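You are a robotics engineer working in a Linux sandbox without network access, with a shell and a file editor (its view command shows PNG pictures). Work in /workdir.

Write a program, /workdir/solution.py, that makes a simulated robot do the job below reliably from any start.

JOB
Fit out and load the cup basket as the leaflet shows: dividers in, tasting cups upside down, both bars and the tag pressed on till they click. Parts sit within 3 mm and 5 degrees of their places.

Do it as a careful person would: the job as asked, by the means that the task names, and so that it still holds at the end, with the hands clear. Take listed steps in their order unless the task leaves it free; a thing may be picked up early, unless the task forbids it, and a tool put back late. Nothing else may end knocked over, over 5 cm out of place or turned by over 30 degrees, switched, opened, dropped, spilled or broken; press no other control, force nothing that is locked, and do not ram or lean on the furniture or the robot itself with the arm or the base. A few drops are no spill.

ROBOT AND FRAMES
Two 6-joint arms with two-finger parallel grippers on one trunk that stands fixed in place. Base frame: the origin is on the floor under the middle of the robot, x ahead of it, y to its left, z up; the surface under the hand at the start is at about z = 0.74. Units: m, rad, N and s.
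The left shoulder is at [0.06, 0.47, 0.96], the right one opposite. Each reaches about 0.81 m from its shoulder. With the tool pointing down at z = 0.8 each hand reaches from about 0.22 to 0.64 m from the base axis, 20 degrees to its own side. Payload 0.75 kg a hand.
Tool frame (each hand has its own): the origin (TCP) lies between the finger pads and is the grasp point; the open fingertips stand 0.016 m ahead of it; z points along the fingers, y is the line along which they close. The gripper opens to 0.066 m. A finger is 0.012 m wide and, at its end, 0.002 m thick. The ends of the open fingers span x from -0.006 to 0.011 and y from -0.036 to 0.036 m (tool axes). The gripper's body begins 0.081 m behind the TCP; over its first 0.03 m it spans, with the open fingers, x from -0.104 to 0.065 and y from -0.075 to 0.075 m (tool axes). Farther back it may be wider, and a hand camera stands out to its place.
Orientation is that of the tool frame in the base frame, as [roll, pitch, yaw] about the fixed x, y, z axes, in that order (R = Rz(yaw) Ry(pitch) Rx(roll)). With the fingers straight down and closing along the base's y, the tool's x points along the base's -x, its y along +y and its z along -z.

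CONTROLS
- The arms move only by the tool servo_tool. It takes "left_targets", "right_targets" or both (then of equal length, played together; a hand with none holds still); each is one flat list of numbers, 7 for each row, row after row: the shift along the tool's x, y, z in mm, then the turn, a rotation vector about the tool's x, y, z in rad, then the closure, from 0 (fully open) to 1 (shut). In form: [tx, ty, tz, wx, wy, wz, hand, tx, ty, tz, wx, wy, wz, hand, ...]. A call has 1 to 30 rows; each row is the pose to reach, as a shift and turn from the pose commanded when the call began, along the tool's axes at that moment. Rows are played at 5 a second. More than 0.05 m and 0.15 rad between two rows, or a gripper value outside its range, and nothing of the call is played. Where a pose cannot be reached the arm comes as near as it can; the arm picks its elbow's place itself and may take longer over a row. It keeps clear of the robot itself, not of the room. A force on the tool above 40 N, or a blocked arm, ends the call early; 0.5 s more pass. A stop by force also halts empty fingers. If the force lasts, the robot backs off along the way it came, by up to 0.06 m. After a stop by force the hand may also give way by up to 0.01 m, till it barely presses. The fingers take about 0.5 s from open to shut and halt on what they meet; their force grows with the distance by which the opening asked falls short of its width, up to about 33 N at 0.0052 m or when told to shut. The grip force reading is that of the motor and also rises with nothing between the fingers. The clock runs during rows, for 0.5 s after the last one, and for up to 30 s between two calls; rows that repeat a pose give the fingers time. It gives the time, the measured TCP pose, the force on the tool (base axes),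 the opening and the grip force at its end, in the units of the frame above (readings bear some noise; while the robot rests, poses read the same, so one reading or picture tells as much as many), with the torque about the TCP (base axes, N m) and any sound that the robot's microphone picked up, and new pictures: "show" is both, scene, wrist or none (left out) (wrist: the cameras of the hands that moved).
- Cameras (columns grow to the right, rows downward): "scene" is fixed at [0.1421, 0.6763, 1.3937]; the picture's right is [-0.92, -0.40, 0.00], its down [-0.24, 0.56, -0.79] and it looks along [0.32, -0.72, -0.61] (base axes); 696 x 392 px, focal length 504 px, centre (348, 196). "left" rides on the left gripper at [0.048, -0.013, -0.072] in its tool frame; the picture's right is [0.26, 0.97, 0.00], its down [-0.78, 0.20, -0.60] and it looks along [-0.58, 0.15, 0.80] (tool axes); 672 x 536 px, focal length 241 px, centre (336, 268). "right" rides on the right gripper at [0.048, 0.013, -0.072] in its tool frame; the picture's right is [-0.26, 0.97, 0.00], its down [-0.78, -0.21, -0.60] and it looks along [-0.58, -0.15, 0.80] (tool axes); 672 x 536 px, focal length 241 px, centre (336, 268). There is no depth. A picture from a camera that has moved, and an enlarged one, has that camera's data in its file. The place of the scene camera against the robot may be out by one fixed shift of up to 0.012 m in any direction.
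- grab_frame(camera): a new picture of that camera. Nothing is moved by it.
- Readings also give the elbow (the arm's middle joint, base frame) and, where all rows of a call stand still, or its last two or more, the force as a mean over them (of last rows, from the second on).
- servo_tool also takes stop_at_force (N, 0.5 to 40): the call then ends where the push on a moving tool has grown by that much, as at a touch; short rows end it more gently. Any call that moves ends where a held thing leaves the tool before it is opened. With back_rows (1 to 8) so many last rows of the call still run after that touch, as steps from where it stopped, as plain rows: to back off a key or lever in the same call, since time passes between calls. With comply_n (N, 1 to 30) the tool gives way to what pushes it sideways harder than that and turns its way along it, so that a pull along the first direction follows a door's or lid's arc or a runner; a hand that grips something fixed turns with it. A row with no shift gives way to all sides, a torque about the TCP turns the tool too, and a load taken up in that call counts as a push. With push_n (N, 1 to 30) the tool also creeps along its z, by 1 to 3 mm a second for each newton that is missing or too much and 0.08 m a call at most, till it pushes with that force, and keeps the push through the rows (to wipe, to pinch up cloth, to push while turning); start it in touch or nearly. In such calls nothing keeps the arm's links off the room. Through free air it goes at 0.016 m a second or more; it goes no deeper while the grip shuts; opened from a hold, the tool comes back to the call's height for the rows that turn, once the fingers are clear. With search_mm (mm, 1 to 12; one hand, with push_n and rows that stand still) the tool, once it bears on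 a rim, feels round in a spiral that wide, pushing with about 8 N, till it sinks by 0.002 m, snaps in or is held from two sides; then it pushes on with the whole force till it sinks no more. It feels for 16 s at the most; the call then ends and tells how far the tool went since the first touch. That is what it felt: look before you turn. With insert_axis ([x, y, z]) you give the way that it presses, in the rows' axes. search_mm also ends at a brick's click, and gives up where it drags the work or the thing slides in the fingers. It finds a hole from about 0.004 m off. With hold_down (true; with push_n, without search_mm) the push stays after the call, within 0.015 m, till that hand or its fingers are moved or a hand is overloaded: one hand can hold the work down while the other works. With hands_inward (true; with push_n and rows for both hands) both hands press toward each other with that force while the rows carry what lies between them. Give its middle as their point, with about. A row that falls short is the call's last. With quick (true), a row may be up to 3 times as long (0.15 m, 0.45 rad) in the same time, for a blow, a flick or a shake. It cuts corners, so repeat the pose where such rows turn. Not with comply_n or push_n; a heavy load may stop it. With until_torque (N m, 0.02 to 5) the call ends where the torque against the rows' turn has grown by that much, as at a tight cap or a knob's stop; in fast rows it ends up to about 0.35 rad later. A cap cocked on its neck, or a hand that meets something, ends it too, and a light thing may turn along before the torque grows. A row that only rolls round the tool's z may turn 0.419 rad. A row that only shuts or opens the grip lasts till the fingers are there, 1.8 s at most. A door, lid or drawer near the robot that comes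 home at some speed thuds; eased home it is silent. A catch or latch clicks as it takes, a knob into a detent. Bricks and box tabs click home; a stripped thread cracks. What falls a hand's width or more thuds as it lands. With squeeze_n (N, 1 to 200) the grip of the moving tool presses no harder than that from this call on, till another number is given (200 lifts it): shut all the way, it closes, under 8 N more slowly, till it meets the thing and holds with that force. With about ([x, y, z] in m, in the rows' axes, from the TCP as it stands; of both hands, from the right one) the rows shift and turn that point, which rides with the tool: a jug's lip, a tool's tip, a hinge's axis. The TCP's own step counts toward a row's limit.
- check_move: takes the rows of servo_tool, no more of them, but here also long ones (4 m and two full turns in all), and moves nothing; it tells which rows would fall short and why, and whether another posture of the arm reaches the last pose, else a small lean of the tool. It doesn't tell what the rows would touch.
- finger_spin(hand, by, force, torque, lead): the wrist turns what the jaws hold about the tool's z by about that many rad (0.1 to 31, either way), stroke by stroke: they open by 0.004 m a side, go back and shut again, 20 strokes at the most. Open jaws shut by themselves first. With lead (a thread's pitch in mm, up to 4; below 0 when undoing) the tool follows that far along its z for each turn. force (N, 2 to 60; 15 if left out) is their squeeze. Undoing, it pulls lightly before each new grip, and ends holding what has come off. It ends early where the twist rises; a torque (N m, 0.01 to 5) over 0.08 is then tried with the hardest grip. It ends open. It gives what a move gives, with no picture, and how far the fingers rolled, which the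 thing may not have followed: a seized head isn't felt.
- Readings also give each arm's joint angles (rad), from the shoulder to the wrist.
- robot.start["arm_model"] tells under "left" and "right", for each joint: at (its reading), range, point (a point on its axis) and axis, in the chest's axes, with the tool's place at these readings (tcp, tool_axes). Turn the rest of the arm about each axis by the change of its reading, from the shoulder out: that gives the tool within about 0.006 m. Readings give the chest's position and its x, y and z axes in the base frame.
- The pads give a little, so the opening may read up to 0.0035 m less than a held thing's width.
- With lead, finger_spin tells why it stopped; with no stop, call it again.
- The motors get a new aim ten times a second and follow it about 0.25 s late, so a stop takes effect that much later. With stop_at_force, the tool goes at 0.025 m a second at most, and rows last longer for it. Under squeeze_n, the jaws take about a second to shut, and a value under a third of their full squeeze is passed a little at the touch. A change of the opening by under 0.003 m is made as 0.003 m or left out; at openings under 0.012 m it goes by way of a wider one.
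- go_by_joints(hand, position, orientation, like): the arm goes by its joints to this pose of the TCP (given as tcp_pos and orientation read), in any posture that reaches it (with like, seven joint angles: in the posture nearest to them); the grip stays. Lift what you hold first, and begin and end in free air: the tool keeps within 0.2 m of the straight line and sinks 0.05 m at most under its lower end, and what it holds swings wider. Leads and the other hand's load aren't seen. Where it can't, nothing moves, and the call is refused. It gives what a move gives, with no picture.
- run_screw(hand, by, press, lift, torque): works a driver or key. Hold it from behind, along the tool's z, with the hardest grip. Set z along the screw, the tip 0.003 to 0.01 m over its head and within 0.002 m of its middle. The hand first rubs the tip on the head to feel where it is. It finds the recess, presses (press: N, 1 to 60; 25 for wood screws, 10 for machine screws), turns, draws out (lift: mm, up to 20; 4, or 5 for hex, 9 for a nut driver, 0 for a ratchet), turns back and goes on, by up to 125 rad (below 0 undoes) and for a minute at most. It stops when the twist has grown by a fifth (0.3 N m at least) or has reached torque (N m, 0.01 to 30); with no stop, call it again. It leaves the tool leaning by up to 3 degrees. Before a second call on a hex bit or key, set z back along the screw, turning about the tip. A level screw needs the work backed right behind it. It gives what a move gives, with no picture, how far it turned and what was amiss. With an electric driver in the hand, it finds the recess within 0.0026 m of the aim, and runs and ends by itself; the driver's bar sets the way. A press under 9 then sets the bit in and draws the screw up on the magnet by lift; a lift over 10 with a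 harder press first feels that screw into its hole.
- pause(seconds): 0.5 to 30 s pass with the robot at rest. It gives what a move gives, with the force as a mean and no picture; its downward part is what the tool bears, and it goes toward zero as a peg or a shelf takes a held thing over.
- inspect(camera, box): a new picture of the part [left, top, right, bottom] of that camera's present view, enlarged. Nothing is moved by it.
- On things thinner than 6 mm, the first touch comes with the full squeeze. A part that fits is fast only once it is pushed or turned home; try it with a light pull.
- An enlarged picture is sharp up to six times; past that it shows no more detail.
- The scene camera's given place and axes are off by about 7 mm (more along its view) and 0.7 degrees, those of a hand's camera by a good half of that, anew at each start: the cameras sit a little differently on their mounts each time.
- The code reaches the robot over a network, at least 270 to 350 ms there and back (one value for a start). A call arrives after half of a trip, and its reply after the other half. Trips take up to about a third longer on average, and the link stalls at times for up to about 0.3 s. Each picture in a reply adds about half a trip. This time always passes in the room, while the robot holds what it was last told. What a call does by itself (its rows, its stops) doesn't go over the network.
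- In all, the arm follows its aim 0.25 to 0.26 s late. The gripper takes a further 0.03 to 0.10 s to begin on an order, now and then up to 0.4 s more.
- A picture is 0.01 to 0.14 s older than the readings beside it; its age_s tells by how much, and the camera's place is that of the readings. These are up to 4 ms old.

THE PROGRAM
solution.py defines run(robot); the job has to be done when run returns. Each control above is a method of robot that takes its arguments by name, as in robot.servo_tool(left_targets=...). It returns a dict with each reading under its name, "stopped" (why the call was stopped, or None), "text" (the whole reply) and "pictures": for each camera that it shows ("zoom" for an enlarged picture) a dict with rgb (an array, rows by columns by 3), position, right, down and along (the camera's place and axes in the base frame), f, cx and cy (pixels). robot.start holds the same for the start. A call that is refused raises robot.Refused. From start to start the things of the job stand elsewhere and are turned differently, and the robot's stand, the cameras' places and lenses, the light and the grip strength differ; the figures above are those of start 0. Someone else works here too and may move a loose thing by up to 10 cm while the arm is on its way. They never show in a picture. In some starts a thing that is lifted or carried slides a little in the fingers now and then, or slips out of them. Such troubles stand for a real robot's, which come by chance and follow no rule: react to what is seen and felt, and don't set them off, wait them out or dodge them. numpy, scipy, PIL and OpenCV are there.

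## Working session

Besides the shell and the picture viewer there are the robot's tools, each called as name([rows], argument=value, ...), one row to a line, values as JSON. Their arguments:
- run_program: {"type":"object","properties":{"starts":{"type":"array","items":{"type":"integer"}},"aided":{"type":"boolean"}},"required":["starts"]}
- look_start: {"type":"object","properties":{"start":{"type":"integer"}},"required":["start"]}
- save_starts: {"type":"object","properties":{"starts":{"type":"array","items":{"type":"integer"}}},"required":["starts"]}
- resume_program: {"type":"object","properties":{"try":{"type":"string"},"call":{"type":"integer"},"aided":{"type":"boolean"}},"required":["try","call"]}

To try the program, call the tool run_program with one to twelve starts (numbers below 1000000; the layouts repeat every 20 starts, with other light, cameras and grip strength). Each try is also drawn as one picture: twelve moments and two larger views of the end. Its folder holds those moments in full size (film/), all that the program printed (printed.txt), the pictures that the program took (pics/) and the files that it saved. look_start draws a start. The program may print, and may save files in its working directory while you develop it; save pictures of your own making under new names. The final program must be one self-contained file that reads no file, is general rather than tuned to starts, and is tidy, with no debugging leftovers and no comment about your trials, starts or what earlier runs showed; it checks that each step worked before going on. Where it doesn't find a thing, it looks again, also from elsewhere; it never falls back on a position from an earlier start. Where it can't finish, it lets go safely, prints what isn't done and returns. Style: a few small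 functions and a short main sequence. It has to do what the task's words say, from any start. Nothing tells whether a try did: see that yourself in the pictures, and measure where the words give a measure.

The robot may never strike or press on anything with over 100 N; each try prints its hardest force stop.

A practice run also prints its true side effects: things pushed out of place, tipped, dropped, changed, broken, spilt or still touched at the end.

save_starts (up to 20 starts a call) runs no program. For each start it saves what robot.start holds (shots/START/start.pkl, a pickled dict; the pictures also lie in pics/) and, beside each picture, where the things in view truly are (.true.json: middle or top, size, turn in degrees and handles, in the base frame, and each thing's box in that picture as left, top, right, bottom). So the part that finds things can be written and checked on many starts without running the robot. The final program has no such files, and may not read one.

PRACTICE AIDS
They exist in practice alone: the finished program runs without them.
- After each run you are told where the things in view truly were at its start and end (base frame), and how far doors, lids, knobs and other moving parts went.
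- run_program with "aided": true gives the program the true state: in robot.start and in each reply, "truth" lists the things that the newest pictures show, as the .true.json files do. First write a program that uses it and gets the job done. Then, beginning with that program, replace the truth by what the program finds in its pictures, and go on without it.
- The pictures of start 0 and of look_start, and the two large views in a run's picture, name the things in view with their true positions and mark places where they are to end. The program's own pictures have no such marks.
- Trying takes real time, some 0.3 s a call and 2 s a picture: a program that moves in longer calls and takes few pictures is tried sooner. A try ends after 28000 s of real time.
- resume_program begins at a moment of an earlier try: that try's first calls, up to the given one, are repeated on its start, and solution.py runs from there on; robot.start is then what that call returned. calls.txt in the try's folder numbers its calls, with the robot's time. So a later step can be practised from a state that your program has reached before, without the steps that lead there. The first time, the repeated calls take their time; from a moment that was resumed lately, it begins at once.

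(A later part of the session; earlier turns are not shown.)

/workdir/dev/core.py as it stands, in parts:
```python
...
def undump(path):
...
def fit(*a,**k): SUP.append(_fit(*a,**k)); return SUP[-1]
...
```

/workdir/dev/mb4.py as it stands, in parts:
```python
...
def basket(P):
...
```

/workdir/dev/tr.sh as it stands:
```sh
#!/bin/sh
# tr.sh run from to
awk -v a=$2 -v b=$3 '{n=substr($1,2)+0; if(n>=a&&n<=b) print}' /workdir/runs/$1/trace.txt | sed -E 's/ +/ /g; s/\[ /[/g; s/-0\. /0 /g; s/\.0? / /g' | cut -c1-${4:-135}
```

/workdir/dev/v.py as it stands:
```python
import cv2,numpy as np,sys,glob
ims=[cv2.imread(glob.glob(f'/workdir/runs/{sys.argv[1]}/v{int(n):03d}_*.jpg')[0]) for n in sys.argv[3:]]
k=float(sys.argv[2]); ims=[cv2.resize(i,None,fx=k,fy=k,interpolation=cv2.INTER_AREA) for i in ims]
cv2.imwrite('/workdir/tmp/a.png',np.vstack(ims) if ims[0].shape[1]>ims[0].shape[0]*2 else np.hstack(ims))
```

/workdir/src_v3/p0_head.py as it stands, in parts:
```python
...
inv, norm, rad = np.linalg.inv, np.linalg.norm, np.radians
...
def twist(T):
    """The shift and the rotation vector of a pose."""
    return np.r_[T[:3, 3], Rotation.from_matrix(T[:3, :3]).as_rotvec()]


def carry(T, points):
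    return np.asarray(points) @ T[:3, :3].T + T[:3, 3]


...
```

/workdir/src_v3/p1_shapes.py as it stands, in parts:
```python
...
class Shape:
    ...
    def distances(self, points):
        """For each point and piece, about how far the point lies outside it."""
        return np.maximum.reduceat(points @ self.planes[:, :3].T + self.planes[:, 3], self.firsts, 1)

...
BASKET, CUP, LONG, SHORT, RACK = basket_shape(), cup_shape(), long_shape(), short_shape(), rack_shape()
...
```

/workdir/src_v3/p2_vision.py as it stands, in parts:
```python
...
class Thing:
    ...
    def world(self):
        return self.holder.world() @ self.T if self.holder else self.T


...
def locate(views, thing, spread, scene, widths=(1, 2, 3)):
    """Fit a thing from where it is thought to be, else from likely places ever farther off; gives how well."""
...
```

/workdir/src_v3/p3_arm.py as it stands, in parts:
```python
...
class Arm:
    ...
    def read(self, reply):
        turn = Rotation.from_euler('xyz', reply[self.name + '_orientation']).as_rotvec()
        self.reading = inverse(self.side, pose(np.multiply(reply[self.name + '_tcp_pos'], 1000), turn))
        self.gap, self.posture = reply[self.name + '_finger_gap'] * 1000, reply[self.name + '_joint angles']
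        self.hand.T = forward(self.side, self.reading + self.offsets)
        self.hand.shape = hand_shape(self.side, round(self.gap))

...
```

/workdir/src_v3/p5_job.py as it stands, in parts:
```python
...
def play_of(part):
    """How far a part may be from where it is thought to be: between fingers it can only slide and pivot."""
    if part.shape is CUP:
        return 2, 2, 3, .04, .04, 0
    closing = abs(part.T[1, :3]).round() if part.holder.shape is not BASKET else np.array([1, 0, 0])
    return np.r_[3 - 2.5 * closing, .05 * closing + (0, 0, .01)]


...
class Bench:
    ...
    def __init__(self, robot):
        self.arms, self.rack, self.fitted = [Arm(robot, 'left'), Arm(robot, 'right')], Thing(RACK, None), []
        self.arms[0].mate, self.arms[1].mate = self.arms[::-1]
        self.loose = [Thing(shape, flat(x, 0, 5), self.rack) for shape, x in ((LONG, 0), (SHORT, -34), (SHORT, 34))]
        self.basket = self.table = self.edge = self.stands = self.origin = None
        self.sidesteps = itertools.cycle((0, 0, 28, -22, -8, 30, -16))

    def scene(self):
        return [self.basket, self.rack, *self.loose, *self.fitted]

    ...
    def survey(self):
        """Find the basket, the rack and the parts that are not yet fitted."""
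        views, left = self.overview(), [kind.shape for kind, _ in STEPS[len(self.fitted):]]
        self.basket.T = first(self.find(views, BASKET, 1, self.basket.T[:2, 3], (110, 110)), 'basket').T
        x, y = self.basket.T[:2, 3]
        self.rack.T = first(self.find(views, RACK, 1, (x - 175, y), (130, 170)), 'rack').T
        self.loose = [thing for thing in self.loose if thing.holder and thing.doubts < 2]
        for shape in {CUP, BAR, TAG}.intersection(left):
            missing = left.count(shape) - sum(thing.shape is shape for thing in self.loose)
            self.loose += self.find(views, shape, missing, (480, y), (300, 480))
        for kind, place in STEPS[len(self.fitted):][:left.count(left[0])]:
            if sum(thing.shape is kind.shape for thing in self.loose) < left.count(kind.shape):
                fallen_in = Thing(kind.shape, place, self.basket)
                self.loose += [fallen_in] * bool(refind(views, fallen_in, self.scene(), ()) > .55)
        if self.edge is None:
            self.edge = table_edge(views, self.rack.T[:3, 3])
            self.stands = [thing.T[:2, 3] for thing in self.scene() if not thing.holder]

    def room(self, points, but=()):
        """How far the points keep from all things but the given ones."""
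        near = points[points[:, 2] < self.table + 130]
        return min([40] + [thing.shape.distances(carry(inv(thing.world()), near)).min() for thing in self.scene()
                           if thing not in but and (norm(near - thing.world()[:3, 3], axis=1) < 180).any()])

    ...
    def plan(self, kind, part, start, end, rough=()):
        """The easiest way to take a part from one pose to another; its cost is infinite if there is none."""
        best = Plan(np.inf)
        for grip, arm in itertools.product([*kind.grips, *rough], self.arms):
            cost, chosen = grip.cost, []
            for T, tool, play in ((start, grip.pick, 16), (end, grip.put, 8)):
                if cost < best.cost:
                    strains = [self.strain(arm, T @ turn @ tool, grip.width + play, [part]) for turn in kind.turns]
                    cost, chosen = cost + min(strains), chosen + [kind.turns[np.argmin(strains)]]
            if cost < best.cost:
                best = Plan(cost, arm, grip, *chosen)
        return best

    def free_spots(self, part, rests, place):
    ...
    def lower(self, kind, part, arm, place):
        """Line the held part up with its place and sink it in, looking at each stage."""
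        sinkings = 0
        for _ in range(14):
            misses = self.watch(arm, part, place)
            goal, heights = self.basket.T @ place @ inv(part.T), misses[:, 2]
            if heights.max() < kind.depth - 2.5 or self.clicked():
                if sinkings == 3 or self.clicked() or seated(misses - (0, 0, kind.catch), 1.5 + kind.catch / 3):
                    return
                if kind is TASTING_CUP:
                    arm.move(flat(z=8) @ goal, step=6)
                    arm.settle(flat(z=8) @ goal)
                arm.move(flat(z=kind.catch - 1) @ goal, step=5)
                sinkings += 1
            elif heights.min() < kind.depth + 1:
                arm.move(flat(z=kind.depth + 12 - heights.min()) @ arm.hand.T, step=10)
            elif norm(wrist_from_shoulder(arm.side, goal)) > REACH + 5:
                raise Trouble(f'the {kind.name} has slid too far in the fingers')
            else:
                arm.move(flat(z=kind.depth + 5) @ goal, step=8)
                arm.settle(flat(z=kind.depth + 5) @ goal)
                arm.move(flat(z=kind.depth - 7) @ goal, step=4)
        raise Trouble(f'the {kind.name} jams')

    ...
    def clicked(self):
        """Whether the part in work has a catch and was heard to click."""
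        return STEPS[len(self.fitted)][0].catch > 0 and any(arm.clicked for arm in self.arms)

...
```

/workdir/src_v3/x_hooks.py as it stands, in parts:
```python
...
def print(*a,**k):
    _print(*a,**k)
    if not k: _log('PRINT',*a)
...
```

View /workdir/tmp/a.png

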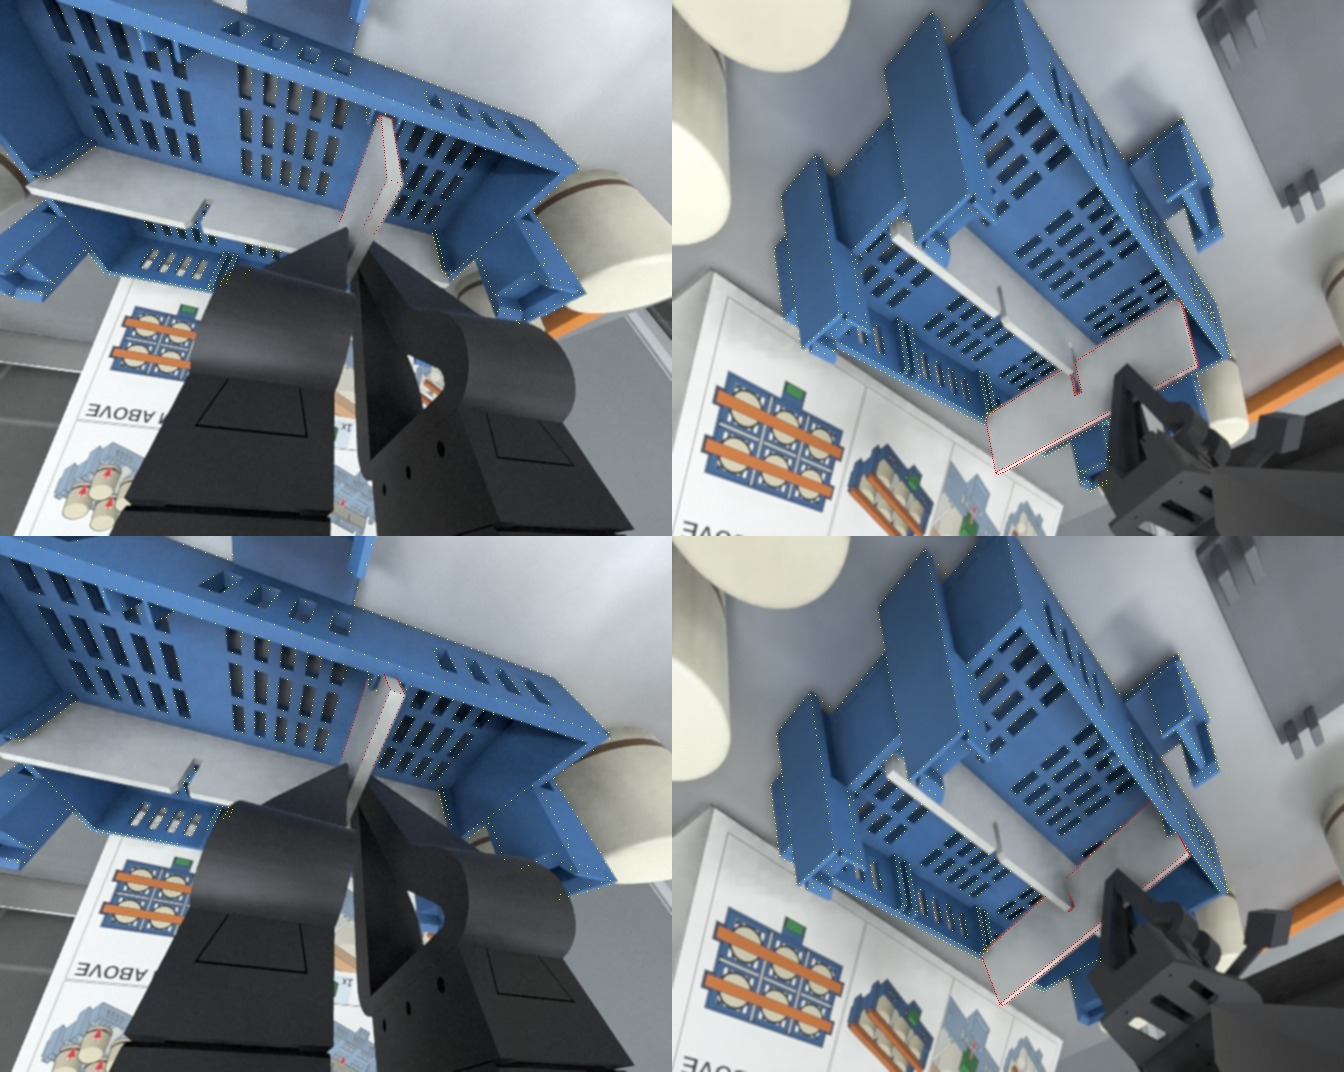

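```bash
cd /workdir; grep -n "PRINT" runs/035_start69/trace.txt | cut -c1-100; n=$(grep "beside" runs/035_start69/trace.txt | head -1 | sed 's/\].*//;s/\[//'); dev/tr.sh 035_start69 $((n-45)) $((n+70)) 130
```

```text
46:[123] PRINT Trouble: the cup is no longer where it was
103:[278] PRINT Trouble: the cup is beside its place
137:[380] PRINT Trouble: the cup is beside its place
169:[472] PRINT Trouble: the cup is beside its place
235:[648] PRINT Done.
236:[648] PRINT cpu 92
[237] align 73 88 [-0.4 -0.3 0.1 -0.1 -0.1 0 ] [-0.1 0.7 0.2 1.4 0 0 ]
[237] miss [-0.5 -0.2 -0.2 0.5 -0.6 0 ] FREE CUP
[237] STEP 6 cpu 42
[240] refind 85 85 [1.7 0.9 0 0 0 0 ]
[242] refind 89 89 [-0.4 -0.1 0 0 0 0 ]
[245] take cup [608.2 257.2] left up [0 0 1.] tilt 22 g -2 w 50 cost 2.8 gap 49.4
[249] align 72 77 [1.1 0 0.3 0.3 0.1 0 ] [0.2 -0.1 -0.3 0.1 0.1 0 ]
[249] miss [-3.3 -1.2 55.2 0 -0.1 -0.3] held CUP
[253] align 75 90 [-0.1 0.2 -0.2 -0.1 0 0 ] [0 0 0 0.2 -0.2 0 ]
[253] miss [-0.9 0.6 30.6 0 0.1 -0.1] held CUP
[260] align 66 61 [0 0.4 -2.3 -0.1 0.4 -0.1] [-0.3 0.2 0.1 0.3 0.7 0 ]
[260] miss [0.9 -0.4 2.6 0.2 -1.3 0 ] held CUP
[265] align 69 72 [0.2 -0.3 0.1 -0.1 0 0 ] [0.1 0.4 0 0.7 -0.2 0 ]
[265] miss [0.9 -1.1 2.8 -0.8 -0.8 -0.2] held CUP
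[273] align 69 75 [-0.1 0.1 0 0 0.2 -0.1] [-0.4 0.4 0 0.6 0.6 0 ]
[273] miss [3 -0.1 2.5 -0.2 -1.5 0.1] held CUP
[278] align 65 78 [-0.2 -0.4 1.5 -0.5 -0.8 0.4] [0.1 -0.4 -0.9 -0.4 -0.5 0 ]
[278] miss [2.6 0.1 1.6 -0.3 -0.9 0.1] FREE CUP
[278] PRINT Trouble: the cup is beside its place
[295] survey B [512.7 68.7 742.8] edge 242 RACK[319 108] CUP[384 286] CUP[479 250] BAR[551 366] BAR[546 -284] TAG[316 389]
[295] STEP 6 cpu 51
[298] refind 84 84 [0.7 -0.4 0 0 0 0 ]
[300] refind 72 72 [-0.2 0 0 0 0 0 ]
[303] take cup [550.7 68.5] left up [0 0 1.] tilt 22 g -2 w 50 cost 3.4 gap 48.4
[307] align 70 88 [-0.2 -0.4 0.2 0.2 0.1 0 ] [0.6 2.1 -0.8 -0.3 -0.3 0 ]
[307] miss [0.7 -1.5 52.9 -0.1 0.5 0.1] held CUP
[315] align 68 63 [-0.2 -0.1 -1.1 -0.6 0.4 0 ] [-0.1 0.2 -0.2 0.3 0.3 0 ]
[315] miss [-1.5 -0.1 34.1 0.4 -0.5 0.1] held CUP
[323] align 71 75 [-0.2 0.6 -2.2 0.3 -0.2 -0.1] [0 0.1 0.1 0.3 0 0 ]
[323] miss [0.7 -0.2 4.1 -0.5 -0.2 0 ] held CUP
[327] align 72 74 [0.5 -0.5 1.1 0 0 0.1] [0 0.2 0.2 0.3 -0.1 0 ]
[327] miss [0.1 -0.5 2.7 -0.3 -0.5 -0.2] held CUP
[332] align 69 77 [-0.2 0.1 -0.3 0.1 0 -0.1] [-0.1 0.6 -0.1 0.7 0.2 0 ]
[332] miss [1.5 -1.5 3.6 -0.6 -0.7 0 ] held CUP
[337] align 68 82 [0.1 0.3 2.5 -0.1 -0.4 0.1] [0.5 -0.5 -3.2 -0.4 -0.2 0 ]
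[337] miss [0.9 -1.6 0.4 -0.5 -0.3 0 ] FREE CUP
[337] STEP 7 cpu 57
[340] refind 93 93 [0 -0.5 0 0 0 0 ]
[342] refind 89 89 [0.5 1.2 0 0 0 0 ]
[344] take cup [479.9 249.2] left up [0 0 1.] tilt 10 g 1 w 50 cost 1.6 gap 48.4
[348] align 68 83 [-0.5 -0.2 -1.2 0 0.7 0 ] [0 -1.3 -0.1 0.5 0.3 0 ]
[348] miss [-2.4 -1.2 56.3 0.5 -0.6 -0.1] held CUP
```

```bash
cd /workdir; dev/tr.sh 035_start69 348 520 130 | grep -v refind; grep survey runs/035_start*/trace.txt | sed -E 's/ +/ /g' | awk -F'[][]' '{print $1,$4}' | awk '{print $1,$NF}' | uniq | tr '\n' ' '
```

```text
[348] align 68 83 [-0.5 -0.2 -1.2 0 0.7 0 ] [0 -1.3 -0.1 0.5 0.3 0 ]
[348] miss [-2.4 -1.2 56.3 0.5 -0.6 -0.1] held CUP
[356] align 74 87 [-0.3 0.3 0.3 0.2 -0.3 0.1] [0 -0.1 0.3 0 -0.2 0 ]
[356] miss [-1.7 0.8 31.5 -0.2 0.6 -0.2] held CUP
[362] align 72 90 [1 -0.5 0.7 -0.2 -0.3 -0.1] [0 0.1 0.2 0.6 0 0 ]
[362] miss [-2.2 1 0.4 0.7 0 -0.1] held CUP
[370] align 67 80 [-0.7 0 -1.8 -0.2 1.1 0 ] [-0.2 0 0.1 0 0.5 0 ]
[370] miss [-0.1 -0.7 2.2 0.5 -0.7 0.3] held CUP
[375] align 65 80 [-0.2 0.1 -0.2 0.1 0.1 -0.1] [0 0.2 0 0.4 -0.1 0 ]
[375] miss [1 -1.6 2.4 -0.3 -0.8 -0.2] held CUP
[380] align 65 57 [0.9 -0.1 2.3 0.1 -1.3 0.1] [-3.4 4.6 -4.3 4.7 2.8 0.1]
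[380] miss [1.9 4.1 -1.9 5 -2.1 -0.1] FREE CUP
[380] PRINT Trouble: the cup is beside its place
[397] survey B [512.5 68 742.8] edge 242 RACK[319 106] CUP[384 286] BAR[550 366] BAR[546 -284] TAG[316 390]
[397] STEP 7 cpu 64
[404] take cup [479.9 140.8] left up [0 0.1 1 ] tilt 10 g 1 w 50 cost 3.9 gap 50.3
[408] align 65 82 [-0.2 0.5 -1.5 0 0.7 -0.1] [1.2 0.5 1 3.8 -1.2 0 ]
[408] miss [-0.2 -1.8 60 1.6 -4.3 0.2] held CUP
[412] align 68 84 [-0.2 -0.2 0.5 0.2 0 0.1] [0 -0.1 0.3 -0.2 -0.2 0 ]
[412] miss [-0.5 0.1 33.8 -0.6 0.1 -0.2] held CUP
[416] align 59 69 [0 -0.5 -0.7 -0.4 -0.5 0.4] [-1.2 0.4 -1.8 0.5 1.7 0 ]
[416] miss [0.6 1.3 3.1 1.8 1.4 -0.5] held CUP
[423] align 70 87 [1.2 0.1 1.9 0.1 0 -0.3] [-0.1 0.8 0 1.1 0 0 ]
[423] miss [-0.1 -1.1 0.1 0.4 -1 0.3] held CUP
[428] align 70 68 [-0.7 0.5 -0.4 0.2 0.3 -0.1] [0.4 -0.2 0 -0.7 -0.5 0 ]
[428] miss [0.1 -1.5 0.1 -0.4 -0.8 0.3] FREE CUP
[428] STEP 8 cpu 68
[436] take cup [385.8 287.5] left up [0 0 1.] tilt 10 g 1 w 50 cost 2.3 gap 48.6
[440] align 61 62 [-1.7 -0.5 -3.4 -0.1 1 0.1] [0.2 0.1 -0.4 0.8 0 0 ]
[440] miss [-0.5 0.1 59.5 -0.5 -1.2 -0.3] held CUP
[447] align 64 69 [0.9 -0.6 0.6 -0.2 -0.2 0.1] [0 0.1 0.2 0.7 0.2 0 ]
[447] miss [-1 0.8 34.4 -0.2 -0.3 0 ] held CUP
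[455] align 70 88 [0.9 0.7 -1.3 0.4 -0.9 0 ] [-0.1 0.1 -0.1 -0.2 0 0 ]
[455] miss [1.8 -2.4 4.7 -0.5 0.4 -0.1] held CUP
[459] align 71 90 [0.1 0.1 0.2 0.1 0.2 0.1] [0.1 0.4 0.1 0.7 0 0 ]
[459] miss [1.9 -1.5 4.7 -0.6 -0.7 -0.1] held CUP
[467] align 69 87 [0.5 -0.1 -0.3 0 -0.2 0 ] [0 0.3 0 0.4 -0.1 0 ]
[467] miss [2.8 -2.2 4.5 -0.7 -0.4 0.1] held CUP
[472] align 59 70 [-2 -0.2 0.5 -0.3 1.1 -0.2] [-1.5 0.5 2.2 1 1.4 0 ]
[472] miss [4.3 -1.9 6.7 -0.8 -2 0.1] FREE CUP
[472] PRINT Trouble: the cup is beside its place
[489] survey B [512.6 68.4 742.8] edge 242 RACK[319 106] BAR[550 366] BAR[546 -284] TAG[316 390]
[489] STEP 8 cpu 76
[497] take cup [552.8 137.8] left up [0 0 1.] tilt 10 g 1 w 50 cost 3.4 gap 48.4
[501] align 60 63 [-1.4 -0.6 -3.3 0 1.1 0.1] [0.8 -0.4 -4 -1 -1 0 ]
[501] miss [1 0.6 55.8 0.6 0.4 0.2] held CUP
[505] align 63 67 [0.6 -0.2 0.1 -0.2 -0.1 0.1] [-0.1 0.2 0.2 0.8 0.2 0 ]
[505] miss [-1.3 1 34.2 -0.3 -0.5 -0.2] held CUP
[509] align 67 76 [-0.3 0.5 1.2 0.2 -0.4 0 ] [-0.1 0.2 0.2 0.6 0.6 0 ]
[509] miss [3.1 -1.4 3.6 -0.7 -0.8 0.1] held CUP
[517] align 67 77 [-0.7 0 0.9 0.1 0.1 -0.1] [0 0.2 0.1 0.5 0 0 ]
[517] miss [3.6 -1.2 2.5 -0.7 -1 0.2] held CUP
runs/035_start64/trace.txt: 741. runs/035_start65/trace.txt: 741. runs/035_start66/trace.txt: 741.9 runs/035_start67/trace.txt: 740.6 runs/035_start68/trace.txt: 740.5 runs/035_start69/trace.txt: 742.8 runs/035_start70/trace.txt: 740.5 runs/035_start71/trace.txt: 740.2 runs/035_start72/trace.txt: 739.7 runs/035_start73/trace.txt: 739.1 runs/035_start74/trace.txt: 738.7 runs/035_start75/trace.txt: 740.1 
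```

```bash
cd /workdir; python dev/v.py 035_start69 1 467 472
```

```text
(no output)
```

View /workdir/tmp/a.png

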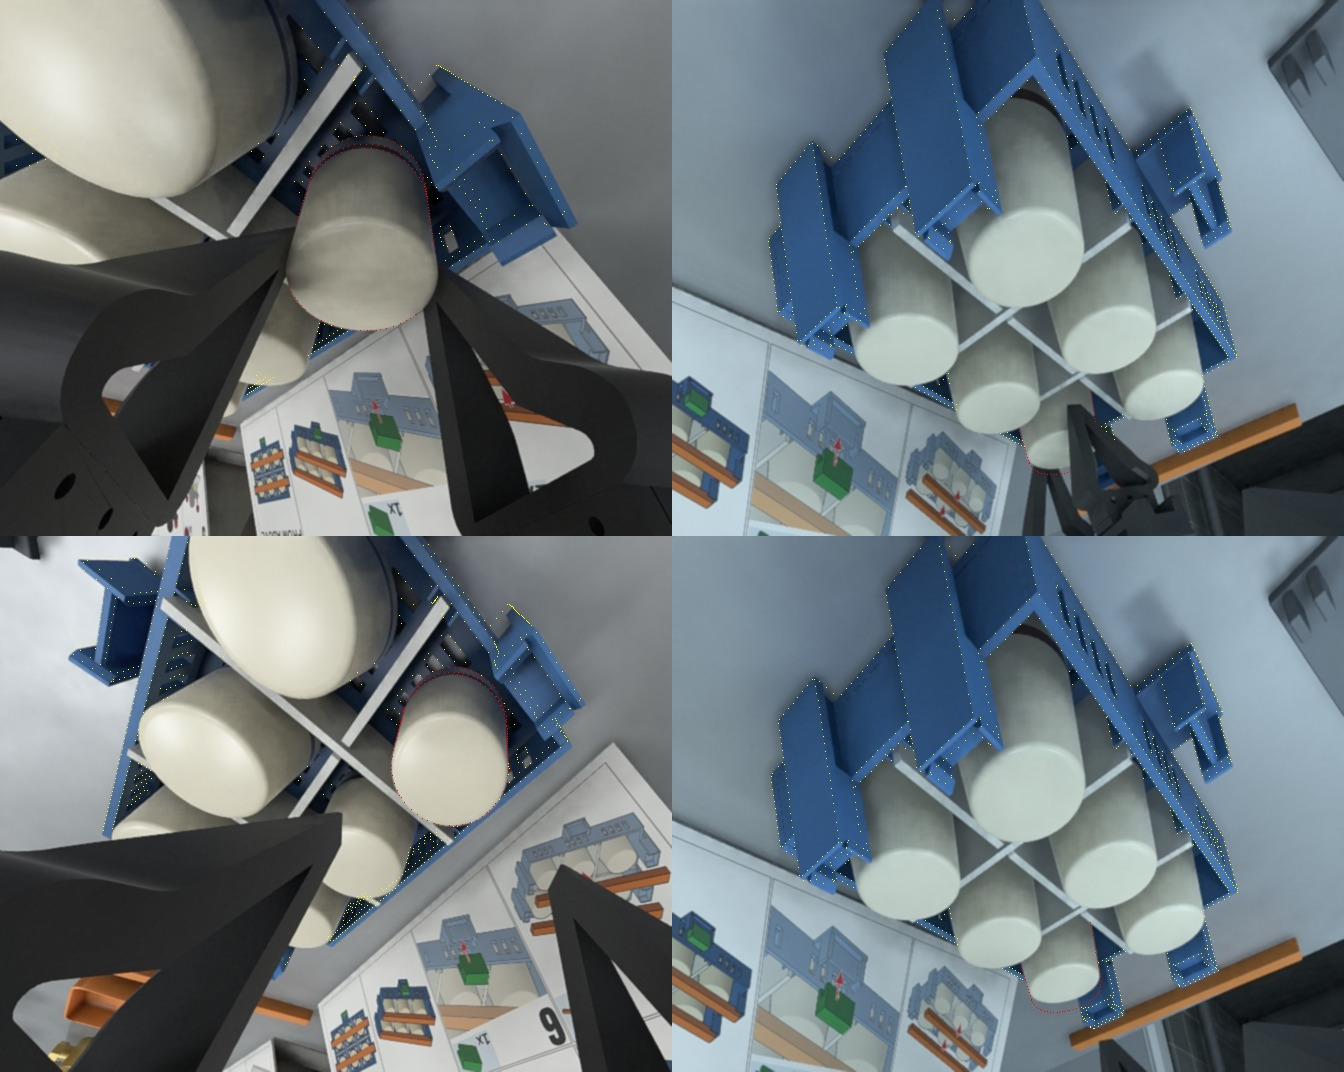

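```bash
cd /workdir; cat dev/core.py; cat dev/re4.py; ls runs/035_start69/*.pkl | wc -l
```

```text
import sys; sys.path.insert(0,'/workdir/dev')
import os
for f in('p0_head','p1_shapes','p2_vision','p3_arm','p4_bench','p5_job'):
    if os.path.exists(f'/workdir/src/{f}.py'): exec(compile(open(f'/workdir/src/{f}.py').read(),f'/workdir/src/{f}.py','exec'))
import util
from util import load,pickle,glob
import time
np.set_printoptions(suppress=True,linewidth=220,precision=2)
def overlay(v,things,scene=(),col=(255,0,0)):
    im=(255*((v.image**2-.01).clip(0,1))**.8).astype(np.uint8)
    for t in things:
        i,o=visible_edges(v,t,scene)
        for u,w in np.floor(v.pixels(carry(v.relative(t),t.shape.points[i]))+.5).astype(int): im[w,u]=col
    return im
def small(im,k=.66): return cv2.resize(im,None,fx=k,fy=k,interpolation=cv2.INTER_AREA)
def show(ims,cols=2,path='/workdir/tmp/a.png'): util.sheet(ims,cols,path)
def survey_views(L):
    d=glob.glob(f'/workdir/runs/01[56]_start{20+L}')[0]
    B,V,LOG=pickle.load(open(d+'/survey.pkl','rb'))
    fs=[f for f in sorted(glob.glob(d+'/pics/*.png')) if '/000_' not in f][-6:]; out=[]
    for f,r in zip(fs,V):
        v=View(load(f),Thing(None,r['T']),r['cast']); v.clear=np.unpackbits(r['clear'])[:v.clear.size].reshape(v.clear.shape); out.append(v)
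    return out,B

def picfile(d,n):
    return sorted(glob.glob(f'{d}/pics/{n:03d}_*.png'))
def undump(path):
    d=os.path.dirname(path)
    class U(pickle.Unpickler):
        def find_class(s,m,n):
            if n=='Namespace': return lambda: Thing(None,None)
            return super().find_class(m,n)
        def persistent_load(s,p):
            if p[0]=='S': return globals()[p[1]] if isinstance(p[1],str) else hand_shape(*p[1])
            _,src,cam,cast,clear=p
            v=View(load(picof(d,src)),cam,cast); v.clear=np.unpackbits(clear)[:v.clear.size].reshape(v.clear.shape); v.src=src; return v
    return U(open(path,'rb')).load()

def picof(d,call):
    calls=[l.split() for l in open(d+'/calls.txt')]
    n=[int(c[0]) for c in calls if c[3] in('grab_frame','inspect')].index(call)
    return [f for f in sorted(glob.glob(d+'/pics/*.png'),key=lambda f:int(os.path.basename(f).split('_')[0])) if '/000_' not in f][n]
def ov2(v,things,scene):
    im=(255*((v.image**2-.01).clip(0,1))**.8).astype(np.uint8)
    for t,c in zip(things[::-1],((255,0,0),(255,255,0),(0,255,0))):
        i,o=visible_edges(v,t,scene); p=np.floor(v.pixels(carry(v.relative(t),t.shape.points[i]))+.5).astype(int); im[p[:,1],p[:,0]]=c
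    return im
D=np.array([1,1,1,57.3,57.3,57.3])
SUP=[]; _fit=fit
def fit(*a,**k): SUP.append(_fit(*a,**k)); return SUP[-1]
def unck(path):
    class U(pickle.Unpickler):
        def find_class(s,m,n): return (lambda:Thing(None,None)) if n=='Namespace' else super().find_class(m,n)
        def persistent_load(s,p): return None if p[0]=='R' else np.zeros(p[1],np.uint8) if p[0]=='Z' else globals()[p[1]] if isinstance(p[1],str) else hand_shape(*p[1])
    b,arms=U(open(path,'rb')).load(); B=Bench.__new__(Bench); B.__dict__.update(b); B.arms=[Arm.__new__(Arm) for _ in arms]
    for a,x in zip(B.arms,arms): a.__dict__.update(x)
    return B
from core import *
import core
for r,n in(('028_start49',331),('028_start50',399)):
    views,a,k=undump(f'/workdir/runs/{r}/v{n:03d}_align.pkl'); SUP.clear()
    align(views,*a); print([np.round(s*100).astype(int).ravel().tolist() for s in SUP])
    b,p,sc=a
    for v in views:
        i,o=visible_edges(v,p,sc); print(len(i),p.shape.lengthwise[i].sum())
136
```

```bash
cd /workdir; cat > dev/al1.py <<'E'
from core import *
import copy
def sup(v,t,sc):
    return _fit([v],{t:np.full(6,1e-6)},sc,(1,))
def align2(views, basket, part, scene):
    """Fit the basket and a part in or over it, in the frame of the first view; gives how well."""
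    locate(views[1:], basket, (4, 4, 2, .005, .005, .025), scene, (1, 3))
    watched = basket.T
    locate(views[:1], basket, (3, 3, 3, .008, .008, .008), scene, (1,))
    views[1].camera.T = basket.T @ inv(watched) @ views[1].camera.T
    spreads = {basket: (2, 2, 1.5, .005, .005, .01), views[1].camera: (2, 2, 2, .006, .006, .006), part: play_of(part)}
    locate(views, part, spreads[part], scene)
    return fit(views, spreads, scene, (1.5, 1))
if __name__=='__main__':
  d='/workdir/runs/'+sys.argv[1]
  for n in sys.argv[2:]:
    for f in (align,align2):
        views,(b,p,sc),k=undump(f'{d}/v{int(n):03d}_align.pkl'); C0=views[1].camera.T; B0=b.T; t=time.time()
        r=f(views,b,p,sc); M=inv(b.T)@p.world()
        print(n,f.__name__,[round(100*sup(v,x,sc)) for x in(b,p) for v in views],M[:3,3].round(1),'B',b.T[:3,3].round(1),(b.T[2,:2]*57).round(1),'cam',twist(inv(b.T)@views[1].camera.T@inv(C0)@b.T).dot(np.diag(D)).round(1),round(time.time()-t,1))
E
cd dev; python al1.py 035_start69 249 260 278 337 380 440 455 467 472 501 517
```

```text
Traceback (most recent call last):
  File "/workdir/dev/al1.py", line 20, in <module>
    print(n,f.__name__,[round(100*sup(v,x,sc)) for x in(b,p) for v in views],M[:3,3].round(1),'B',b.T[:3,3].round(1),(b.T[2,:2]*57).round(1),'cam',twist(inv(b.T)@views[1].camera.T@inv(C0)@b.T).dot(np.diag(D)).round(1),round(time.time()-t,1))
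                                  ~~~^^^^^^^^
  File "/workdir/dev/al1.py", line 4, in sup
    return _fit([v],{t:np.full(6,1e-6)},sc,(1,))
           ^^^^
NameError: name '_fit' is not defined. Did you mean: 'fit'?
```

```bash
cd /workdir/dev; sed -i 's/return _fit(/return fit(/' al1.py; python al1.py 035_start69 249 260 278 337 380 440 455 467 472 501 517 | sed -E 's/ +/ /g'
```

```text
249 align [82, 68, 92, 87] [32.7 -1.2 63.2] B [512.5 68.2 743.2] [-0.1 0.3] cam [ 1.4 0.7 1.8 0.4 -0.1 -0.1] 1.1
249 align2 [81, 68, 92, 88] [32.6 -1.2 63.2] B [512.6 68.2 743.1] [-0.1 0.2] cam [ 1.4 0.7 1.8 0.4 -0.1 -0.1] 1.0
260 align [47, 74, 70, 51] [36.9 -0.4 10.6] B [512.4 68.8 740.7] [-0.5 0.1] cam [ 1.9 0.8 -0.2 0.3 0.1 -0.3] 1.3
260 align2 [89, 74, 71, 73] [36.5 -0. 7.7] B [512.7 68.5 743.2] [0.1 0. ] cam [ 2.1 0.6 2.2 0.1 -0.4 -0.2] 1.2
278 align [55, 68, 89, 65] [38.6 0.1 9.6] B [512.2 68.1 742.3] [ 0.1 -0.5] cam [ 1.2 0.6 1.3 -0.3 -0.4 0.2] 1.0
278 align2 [72, 69, 89, 94] [38.2 0.1 8.3] B [512.5 68.4 743.2] [0.1 0.1] cam [ 1.6 0.9 2.2 0.2 -0.4 -0. ] 1.2
337 align [68, 69, 88, 92] [36.9 -1.6 8.4] B [512.6 68.7 742.9] [-0. 0.] cam [ 1.5 1.3 1.9 0.2 -0.3 -0.1] 1.2
337 align2 [69, 69, 88, 90] [36.9 -1.6 8.3] B [512.5 68.6 743. ] [-0. 0.1] cam [ 1.5 1.3 2. 0.3 -0.3 -0.1] 1.2
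380 align [71, 69, 62, 73] [-34.1 76.1 6.1] B [512.9 68.2 743. ] [-0.1 0.1] cam [ 2. 0.4 1.3 0.2 -0.2 -0.1] 1.5
380 align2 [72, 69, 59, 73] [-34.2 75.7 6.1] B [512.9 68.2 743.1] [ 0. -0.] cam [ 2.1 0.4 1.4 0.1 -0.3 -0.1] 1.5
440 align [38, 70, 96, 49] [35.5 72.1 67.5] B [511. 68. 739.4] [-1. -0.1] cam [ 0.4 0.3 -1.6 0. 0.8 -0.2] 1.4
440 align2 [73, 71, 96, 93] [34.7 71.8 62.9] B [512.9 68.4 743.2] [0. 0.] cam [ 2.3 0.7 2.1 0.1 -0.3 -0.2] 1.2
455 align [51, 74, 94, 69] [37.8 69.6 12.7] B [512.7 68.1 738.7] [0. 0.2] cam [ 2.1 0.8 -1.9 0.3 -0.4 0. ] 1.0
455 align2 [68, 74, 95, 100] [37.3 69.5 8.2] B [512.9 68.3 743.1] [0.3 0.1] cam [ 2.4 1.2 2.2 0.3 -0.6 -0. ] 1.0
467 align [53, 73, 95, 59] [38.8 69.8 12.5] B [513.2 68.1 738.6] [0.1 0.3] cam [ 2. 0. -2.2 0.4 -0.3 0.2] 1.0
467 align2 [71, 75, 94, 88] [38.5 69.7 8. ] B [513.4 68.2 743.1] [0.3 0.2] cam [ 2.2 0.4 1.9 0.2 -0.5 0.1] 1.0
472 align [42, 69, 92, 38] [40.3 70.1 14.7] B [511.2 67.9 739.1] [-1. -0.1] cam [ 0.1 -0.2 -1.8 0. 0.7 -0.1] 1.4
472 align2 [75, 70, 95, 98] [38.7 69.7 8.6] B [513.2 68.3 743.3] [0.1 0.1] cam [ 2.1 0.3 2.5 0.3 -0.4 -0. ] 1.1
501 align [43, 67, 95, 50] [37. 72.6 63.8] B [511.1 67.8 739.5] [-1.1 -0. ] cam [ 0.2 0.1 -1.8 0. 0.8 -0.1] 1.5
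501 align2 [72, 68, 97, 94] [36.1 72.3 59.3] B [513.1 68.1 743.2] [-0.1 0. ] cam [ 2.1 0.5 1.9 0.1 -0.1 -0.1] 1.1
517 align [48, 73, 92, 33] [39.6 70.8 10.5] B [510.8 68. 741.8] [-0.7 0. ] cam [ 0. 0.4 1.3 0.2 0.3 -0.1] 1.1
517 align2 [68, 73, 94, 89] [37. 70.8 8.4] B [513.4 68.3 743. ] [0.2 0.1] cam [ 2.7 1. 2.1 0.2 -0.6 -0. ] 1.1
```

```bash
cd /workdir/dev; cat > al2.py <<'E'
from al1 import *
out=[]
for s in sys.argv[1:]:
  for f in sorted(glob.glob(f'/workdir/runs/035_start{s}/v*_align.pkl')):
    row=[int(s),int(os.path.basename(f)[1:4])]
    for g in (align,align2):
        views,(b,p,sc),k=undump(f); r=g(views,b,p,sc); M=inv(b.T)@p.world()
        row+=[round(100*sup(v,x,sc)) for x in(b,p) for v in views]+list(M[:3,3])
    out.append(row+[p.shape is CUP,p.holder is b])
pickle.dump(out,open(f'/workdir/tmp/al_{sys.argv[1]}.pkl','wb'))
E
export OMP_NUM_THREADS=1 OPENBLAS_NUM_THREADS=1; (python al2.py 64 65 66 67 68 69 & python al2.py 70 71 72 73 74 75; wait) > ../tmp/o1 2>&1 &
cd /workdir; grep -E "take|put_down" runs/035_start66/trace.txt | sed -E 's/ +/ /g' | cut -c1-100; grep survey runs/035_start66/trace.txt | sed -E 's/ +/ /g'
```

```text
[44] take long divider [396.7 59.6] left up [0. 0. 1.] tilt 10 g 1 w 4 cost 0.6 gap 3.0
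[54] take basket [569.8 24. ] left up [0. 0. 1.] tilt 16 g 60 w 4 cost 3.1 gap 3.8
[78] take long divider [372.1 51. ] left up [0. 0. 1.] tilt 16 g -66 w 4 cost 4.2 gap 3.0
[113] take short divider [406.9 52.9] left up [0. 0. 1.] tilt 16 g -20 w 4 cost 2.0 gap 3.0
[138] take short divider [337.9 52. ] left up [0. 0. 1.] tilt 37 g -35 w 4 cost 5.0 gap 3.0
[161] take cup [ 573.5 -167.9] right up [0. 0. 1.] tilt 27 g -3 w 50 cost 4.5 gap 48.9
[188] take cup [ 439.3 -149.9] right up [0. 0. 1.] tilt 42 g -7 w 50 cost 10.1 gap 49.7
[218] take cup [ 347.5 -121.6] left up [0. 0. 1.] tilt 27 g -3 w 50 cost 2.6 gap 49.7
[246] take cup [627.5 217. ] left up [0. 0. 1.] tilt 32 g -4 w 50 cost 4.5 gap 49.4
[276] take cup [535.5 225.2] left up [0. 0. 1.] tilt 10 g 1 w 50 cost 2.5 gap 48.9
[314] take cup [423.6 213.8] left up [0. 0. 1.] tilt 27 g -3 w 50 cost 5.1 gap 49.7
[342] take bar [ 492.1 -282.8] right up [0. 0. 1.] tilt 10 g 1 w 18 cost 0.6 gap 17.0
[347] put_down [ 489.1 -283. 741.9]
[355] take bar [ 490.3 -275.1] right up [0. 0. 1.] tilt 42 g -43 w 18 cost 6.3 gap 17.0
[387] take bar [501.2 305.3] left up [0. 0. 1.] tilt 10 g 1 w 18 cost 0.4 gap 17.0
[393] put_down [518.6 264.5 741.9]
[401] take bar [517.3 264.4] left up [0. 0. 1.] tilt 37 g -41 w 18 cost 7.5 gap 17.0
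[445] take tag [353.3 164.2] left up [0. 0. 1.] tilt 10 g 0 w 32 cost 0.8 gap 30.8
[37] survey B [568.2 23.3 741.9] edge 297 RACK[396 59] CUP[ 437 -150] CUP[422 213] CUP[535 224] CUP[ 346 -121] CUP[628 215] CUP[ 572 -168] BAR[ 489 -283] BAR[502 305] TAG[352 163]
[71] survey B [536.9 44.6 741.9] edge 297 RACK[371 52] CUP[423 212] CUP[ 437 -151] CUP[ 346 -121] CUP[535 224] CUP[ 572 -169] CUP[629 215] BAR[ 489 -283] BAR[502 303] TAG[351 163]
```

```bash
cd /workdir; for s in 64 65 66 67 68 69 70 71 73 74 75; do grep miss runs/035_start$s/trace.txt; done | sed -E 's/[][]/ /g' | awk '{k=$NF; h=$(NF-1); z=$5; if(h=="held"){ if(z<15||k=="BAR"||k=="TAG") b=int(z/2+10)*2-20; else b=int(z/4)*4; c[k" "b]++}} END{for(x in c) print x,c[x]}' | sort -k1,1 -k2n | awk '{if($1!=p) printf "\n%s:",$1; p=$1; printf " %s(%s)",$2,$3}'; echo; for s in 64 65 66 67 68 69 70 71 72 73 74 75; do grep miss runs/035_start$s/trace.txt | grep -E "SHORT|LONG" | sed -E 's/[][]/ /g' | awk '{printf "%s%.0f/%.0f%s ", substr($NF,1,1),$5,$7,($(NF-1)=="FREE"?"|":"")}'; echo; done
```

```text
BAR: -2(1) 0(5) 2(14) 4(7) 6(1) 10(1) 18(1) 20(7) 22(9) 24(4) 26(1) 32(1)
CUP: -2(23) 0(56) 2(10) 4(5) 28(7) 32(61) 36(1) 48(3) 52(45) 56(20) 60(1)
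LONG: 0(10) 2(2) 4(3) 12(3) 28(11) 44(1) 48(7) 52(3) 56(1)
SHORT: -2(1) 0(27) 2(1) 28(1) 32(21) 52(7) 56(15)
TAG: 0(2) 2(5) 4(5) 8(11) 26(2) 28(7) 30(2)
L52/0 L31/0 L1/-0 L1/-0| S58/0 S33/0 S1/-0 S0/-0| S58/0 S35/0 S1/-0 S0/-0| 
L50/0 L29/-0 L1/-0 L1/-0| S56/-0 S35/0 S0/0 S0/-0| S52/0 S34/0 S1/-0 S0/-0| 
L45/-0 L58/-0 L29/-0 L16/-0 L16/-1 L16/-1 L1/-1| S54/0 S34/0 S1/0 S0/-0| S57/-0 S32/1 S0/0 S0/0| 
L52/0 L30/-0 L1/-0 L1/-0| S56/0 S33/0 S1/-0 S0/-0| S55/0 S34/-0 S0/0 S0/-0| 
L51/0 L30/-0 L2/-0 L1/-0 L1/-0| S59/0 S36/-0 S1/-0 S1/-0 S0/-0| S57/-1 S35/0 S1/-0 S1/-0 S0/0| 
L50/0 L30/-0 L1/-0 L0/-0| S52/4 S33/0 S-0/0 S0/-0 S1/0 S0/-0| S58/0 S33/0 S1/-0 S0/-0| 
L52/0 L29/0 L6/-0 L6/-0 L6/-0 L1/-0| S58/0 S35/0 S1/-0 S0/-0| S53/-0 S34/0 S1/-0 S0/-0| 
L52/-0 L30/0 L1/-0 L1/-0| S57/-0 S33/0 S1/-0 S1/-0| S57/-1 S33/0 S1/-0 S0/-0| 
L51/0 L30/0 L1/-0 L1/-0| S57/0 S34/0 S21/-10 S21/-10 S21/-10 S24/-5| S60/0 S38/0 S21/-6 S20/-2 S26/-7 S23/-7| 
L54/-0 L31/-0 L2/-0 L2/0 L1/0 L1/0| S56/-0 S34/0 S1/-1 S0/-0| S56/-0 S34/-0 S1/-0 S0/-0| 
L54/0 L29/-0 L1/-0 L1/-0| S58/-0 S33/0 S0/0 S0/-0| S59/0 S35/0 S0/-0 S0/-0| 
L50/-0 L31/-0 L1/-0 L1/-0| S58/-0 S35/0 S2/-1 S3/-0 S2/-0 S0/-0| S57/0 S34/-0 S2/-0 S1/-0 S0/-0| 
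```

```bash
cd /workdir; dev/tr.sh 035_start66 78 108 120 | grep -v align;  grep -E "^(9[0-9]|10[0-6]) " runs/035_start66/log.txt | cut -c1-100; dev/tr.sh 035_start70 70 108 120 | grep -v align; grep -E "^(8[5-9]|9[0-9]) " runs/035_start70/log.txt | cut -c1-100
```

```text
[78] take long divider [372.1 51 ] left up [0 0 1.] tilt 16 g -66 w 4 cost 4.2 gap 3.0
[82] miss [1.2 -19.2 44.7 4.9 -0.3 0.3] held LONG
[85] miss [1 -17.9 58.2 5.3 -0.2 0.2] held LONG
[91] miss [0 0.3 28.7 0.1 0 0 ] held LONG
[94] miss [0.4 -0.5 15.6 -0.3 -0.5 -0.1] held LONG
[97] miss [0.6 -0.6 15.6 -0.2 -0.6 -0.2] held LONG
[100] miss [0.6 -0.7 15.6 -0.2 -0.7 -0.2] held LONG
[105] miss [0.2 -1.3 0.8 -0.2 -0.7 -0.2] FREE LONG
[105] STEP 1 cpu 27
[108] refind 80 80 [0.8 0.4 0 0 0 0 ]
92 servo_tool left [] rows 9 tcp [537.5 134.5 804.9] F [-6.1, 5.4, 14.9] gap 0.0027 29.2 stopped Non
95 servo_tool left [] rows 7 tcp [539.  133.3 804.9] F [-10.6, 7.0, 12.9] gap 0.0027 29.4 stopped No
98 servo_tool left [] rows 7 tcp [540.6 132.5 805.2] F [-14.8, 8.7, 12.7] gap 0.0027 29.6 stopped No
101 servo_tool left [] rows 5 tcp [540.8 132.4 805.3] F [-6.6, 4.3, 12.8] gap 0.003 0.1 stopped None
102 servo_tool left [] rows 10 tcp [542.4 140.1 876.9] F [4.0, -1.3, 0.4] gap 0.0119 0.0 stopped Non
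103 servo_tool left [] rows 5 tcp [541.8 139.4 877.1] F [3.7, -0.5, 0.2] gap 0.0659 0.0 stopped None
106 servo_tool right [] rows 19 tcp [ 301.  -386.9 1029.6] F [0.3, -0.3, 1.3] gap 0.0659 0.1 stopped
[75] survey B [567.3 41.1 740.5] edge 346 RACK[403 54] CUP[432 232] CUP[420 -153] CUP[569 238] CUP[552 -148] CUP[682 -17
[75] STEP 0 cpu 19
[78] refind 79 79 [-0.7 2.6 0 0 0 0.2]
[80] refind 65 65 [0.1 -0.4 0 0 0 -0.1]
[82] take long divider [402.4 55.2] left up [0 0 1.] tilt 22 g -68 w 4 cost 7.8 gap 3.1
[86] miss [0.2 1.8 52.4 0 0.3 0 ] held LONG
[93] miss [-0.5 1.1 28.9 0.2 0.2 0.1] held LONG
[96] miss [0 -0.3 5.8 0.1 0 0.1] held LONG
[99] miss [0.4 -0.3 5.9 0.1 -0.2 0 ] held LONG
[102] miss [0.5 -0.2 5.9 0.2 -0.2 0.1] held LONG
[107] miss [0.3 -0.2 0.6 0 -0.2 -0.1] FREE LONG
[107] STEP 1 cpu 26
87 servo_tool left [] rows 5 tcp [569.1 105.6 826.8] F [6.9, -4.2, -1.3] gap 0.0031 30.7 stopped Non
88 servo_tool left [] rows 4 tcp [568.  105.  829.5] F [-3.9, 1.7, -0.8] gap 0.0031 30.1 stopped Non
89 servo_tool left [] rows 4 tcp [568.3 104.2 828.2] F [5.7, -2.8, 0.0] gap 0.0031 30.0 stopped None
90 servo_tool left [] rows 4 tcp [567.3 104.1 830.7] F [5.8, -3.1, 0.1] gap 0.0031 30.1 stopped None
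91 servo_tool left [] rows 6 tcp [566.5 105.5 817.2] F [-3.2, 1.2, -2.0] gap 0.0031 30.1 stopped Non
94 servo_tool left [] rows 10 tcp [567.3 103.6 793.6] F [2.6, -1.4, 6.8] gap 0.0031 29.4 stopped Non
97 servo_tool left [] rows 5 tcp [567.8 103.7 793.8] F [3.0, -2.1, 9.4] gap 0.0031 29.7 stopped None
```

```bash
cd /workdir; python - <<'E'
s=open('src/p5_job.py').read()
s=s.replace('''            if heights.max() < kind.depth - 2.5 or self.clicked():
''','''            if heights.max() < kind.depth - 2.5 and np.ptp(heights) < 6 or self.clicked():
''')
s=s.replace('''        near = points[points[:, 2] < self.table + 130]
        return min([40] + [thing''','''        near = points[points[:, 2] < self.table + 130]
        beyond = np.maximum(self.width / 2 + 50 - abs(near[:, 1] - self.middle), near[:, 2] - self.table - 40)
        return min([beyond.min(initial=40)] + [thing''')
s=s.replace('''        beyond = np.maximum(self.width / 2 + 50 - abs(near[:, 1] - self.middle), near[:, 2] - self.table - 40)
        return min([beyond.min(initial=40)] + [thing.shape.distances(carry(inv(thing.world()), near)).min() for thing in self.scene()
                           if thing not in but and (norm(near - thing.world()[:3, 3], axis=1) < 180).any()])
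''','''        x, y, z = near.T
        rooms = [np.maximum(np.minimum(y - min(self.span), max(self.span) - y) + 50, z - self.table - 40)]
        rooms += [thing.shape.distances(carry(inv(thing.world()), near)).ravel() for thing in self.scene()
                  if thing not in but and (norm(near - thing.world()[:3, 3], axis=1) < 180).any()]
        return np.concatenate(rooms).min(initial=40)
''').replace('"""How far the points keep from all things but the given ones."""','"""How far the points keep from all things but the given ones, and from what stands beside the job\'s span."""')
s=s.replace('''        if self.edge is None:
            self.edge =''','''        ys = np.concatenate([self.span, *(carry(thing.world(), thing.shape.points)[:, 1] for thing in self.scene())])
        self.span = ys.min(), ys.max()
        if self.edge is None:
            self.edge =''')
s=s.replace("        self.sidesteps = itertools.cycle((0, 0, 28, -22, -8, 30, -16))","        self.span, self.sidesteps = (), itertools.cycle((0, 0, 28, -22, -8, 30, -16))")
open('src/p5_job.py','w').write(s)
s=open('dev/t8.py').read()
s=s.replace("    return b\n","    ys=np.concatenate([carry(t.world(),t.shape.points)[:,1] for t in b.scene()]); b.span=ys.min(),ys.max()\n    return b\n")
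open('dev/t8.py','w').write(s)
E
sleep 420; ls tmp/al_*; cat tmp/o1
```

```text
tmp/al_70.pkl
```

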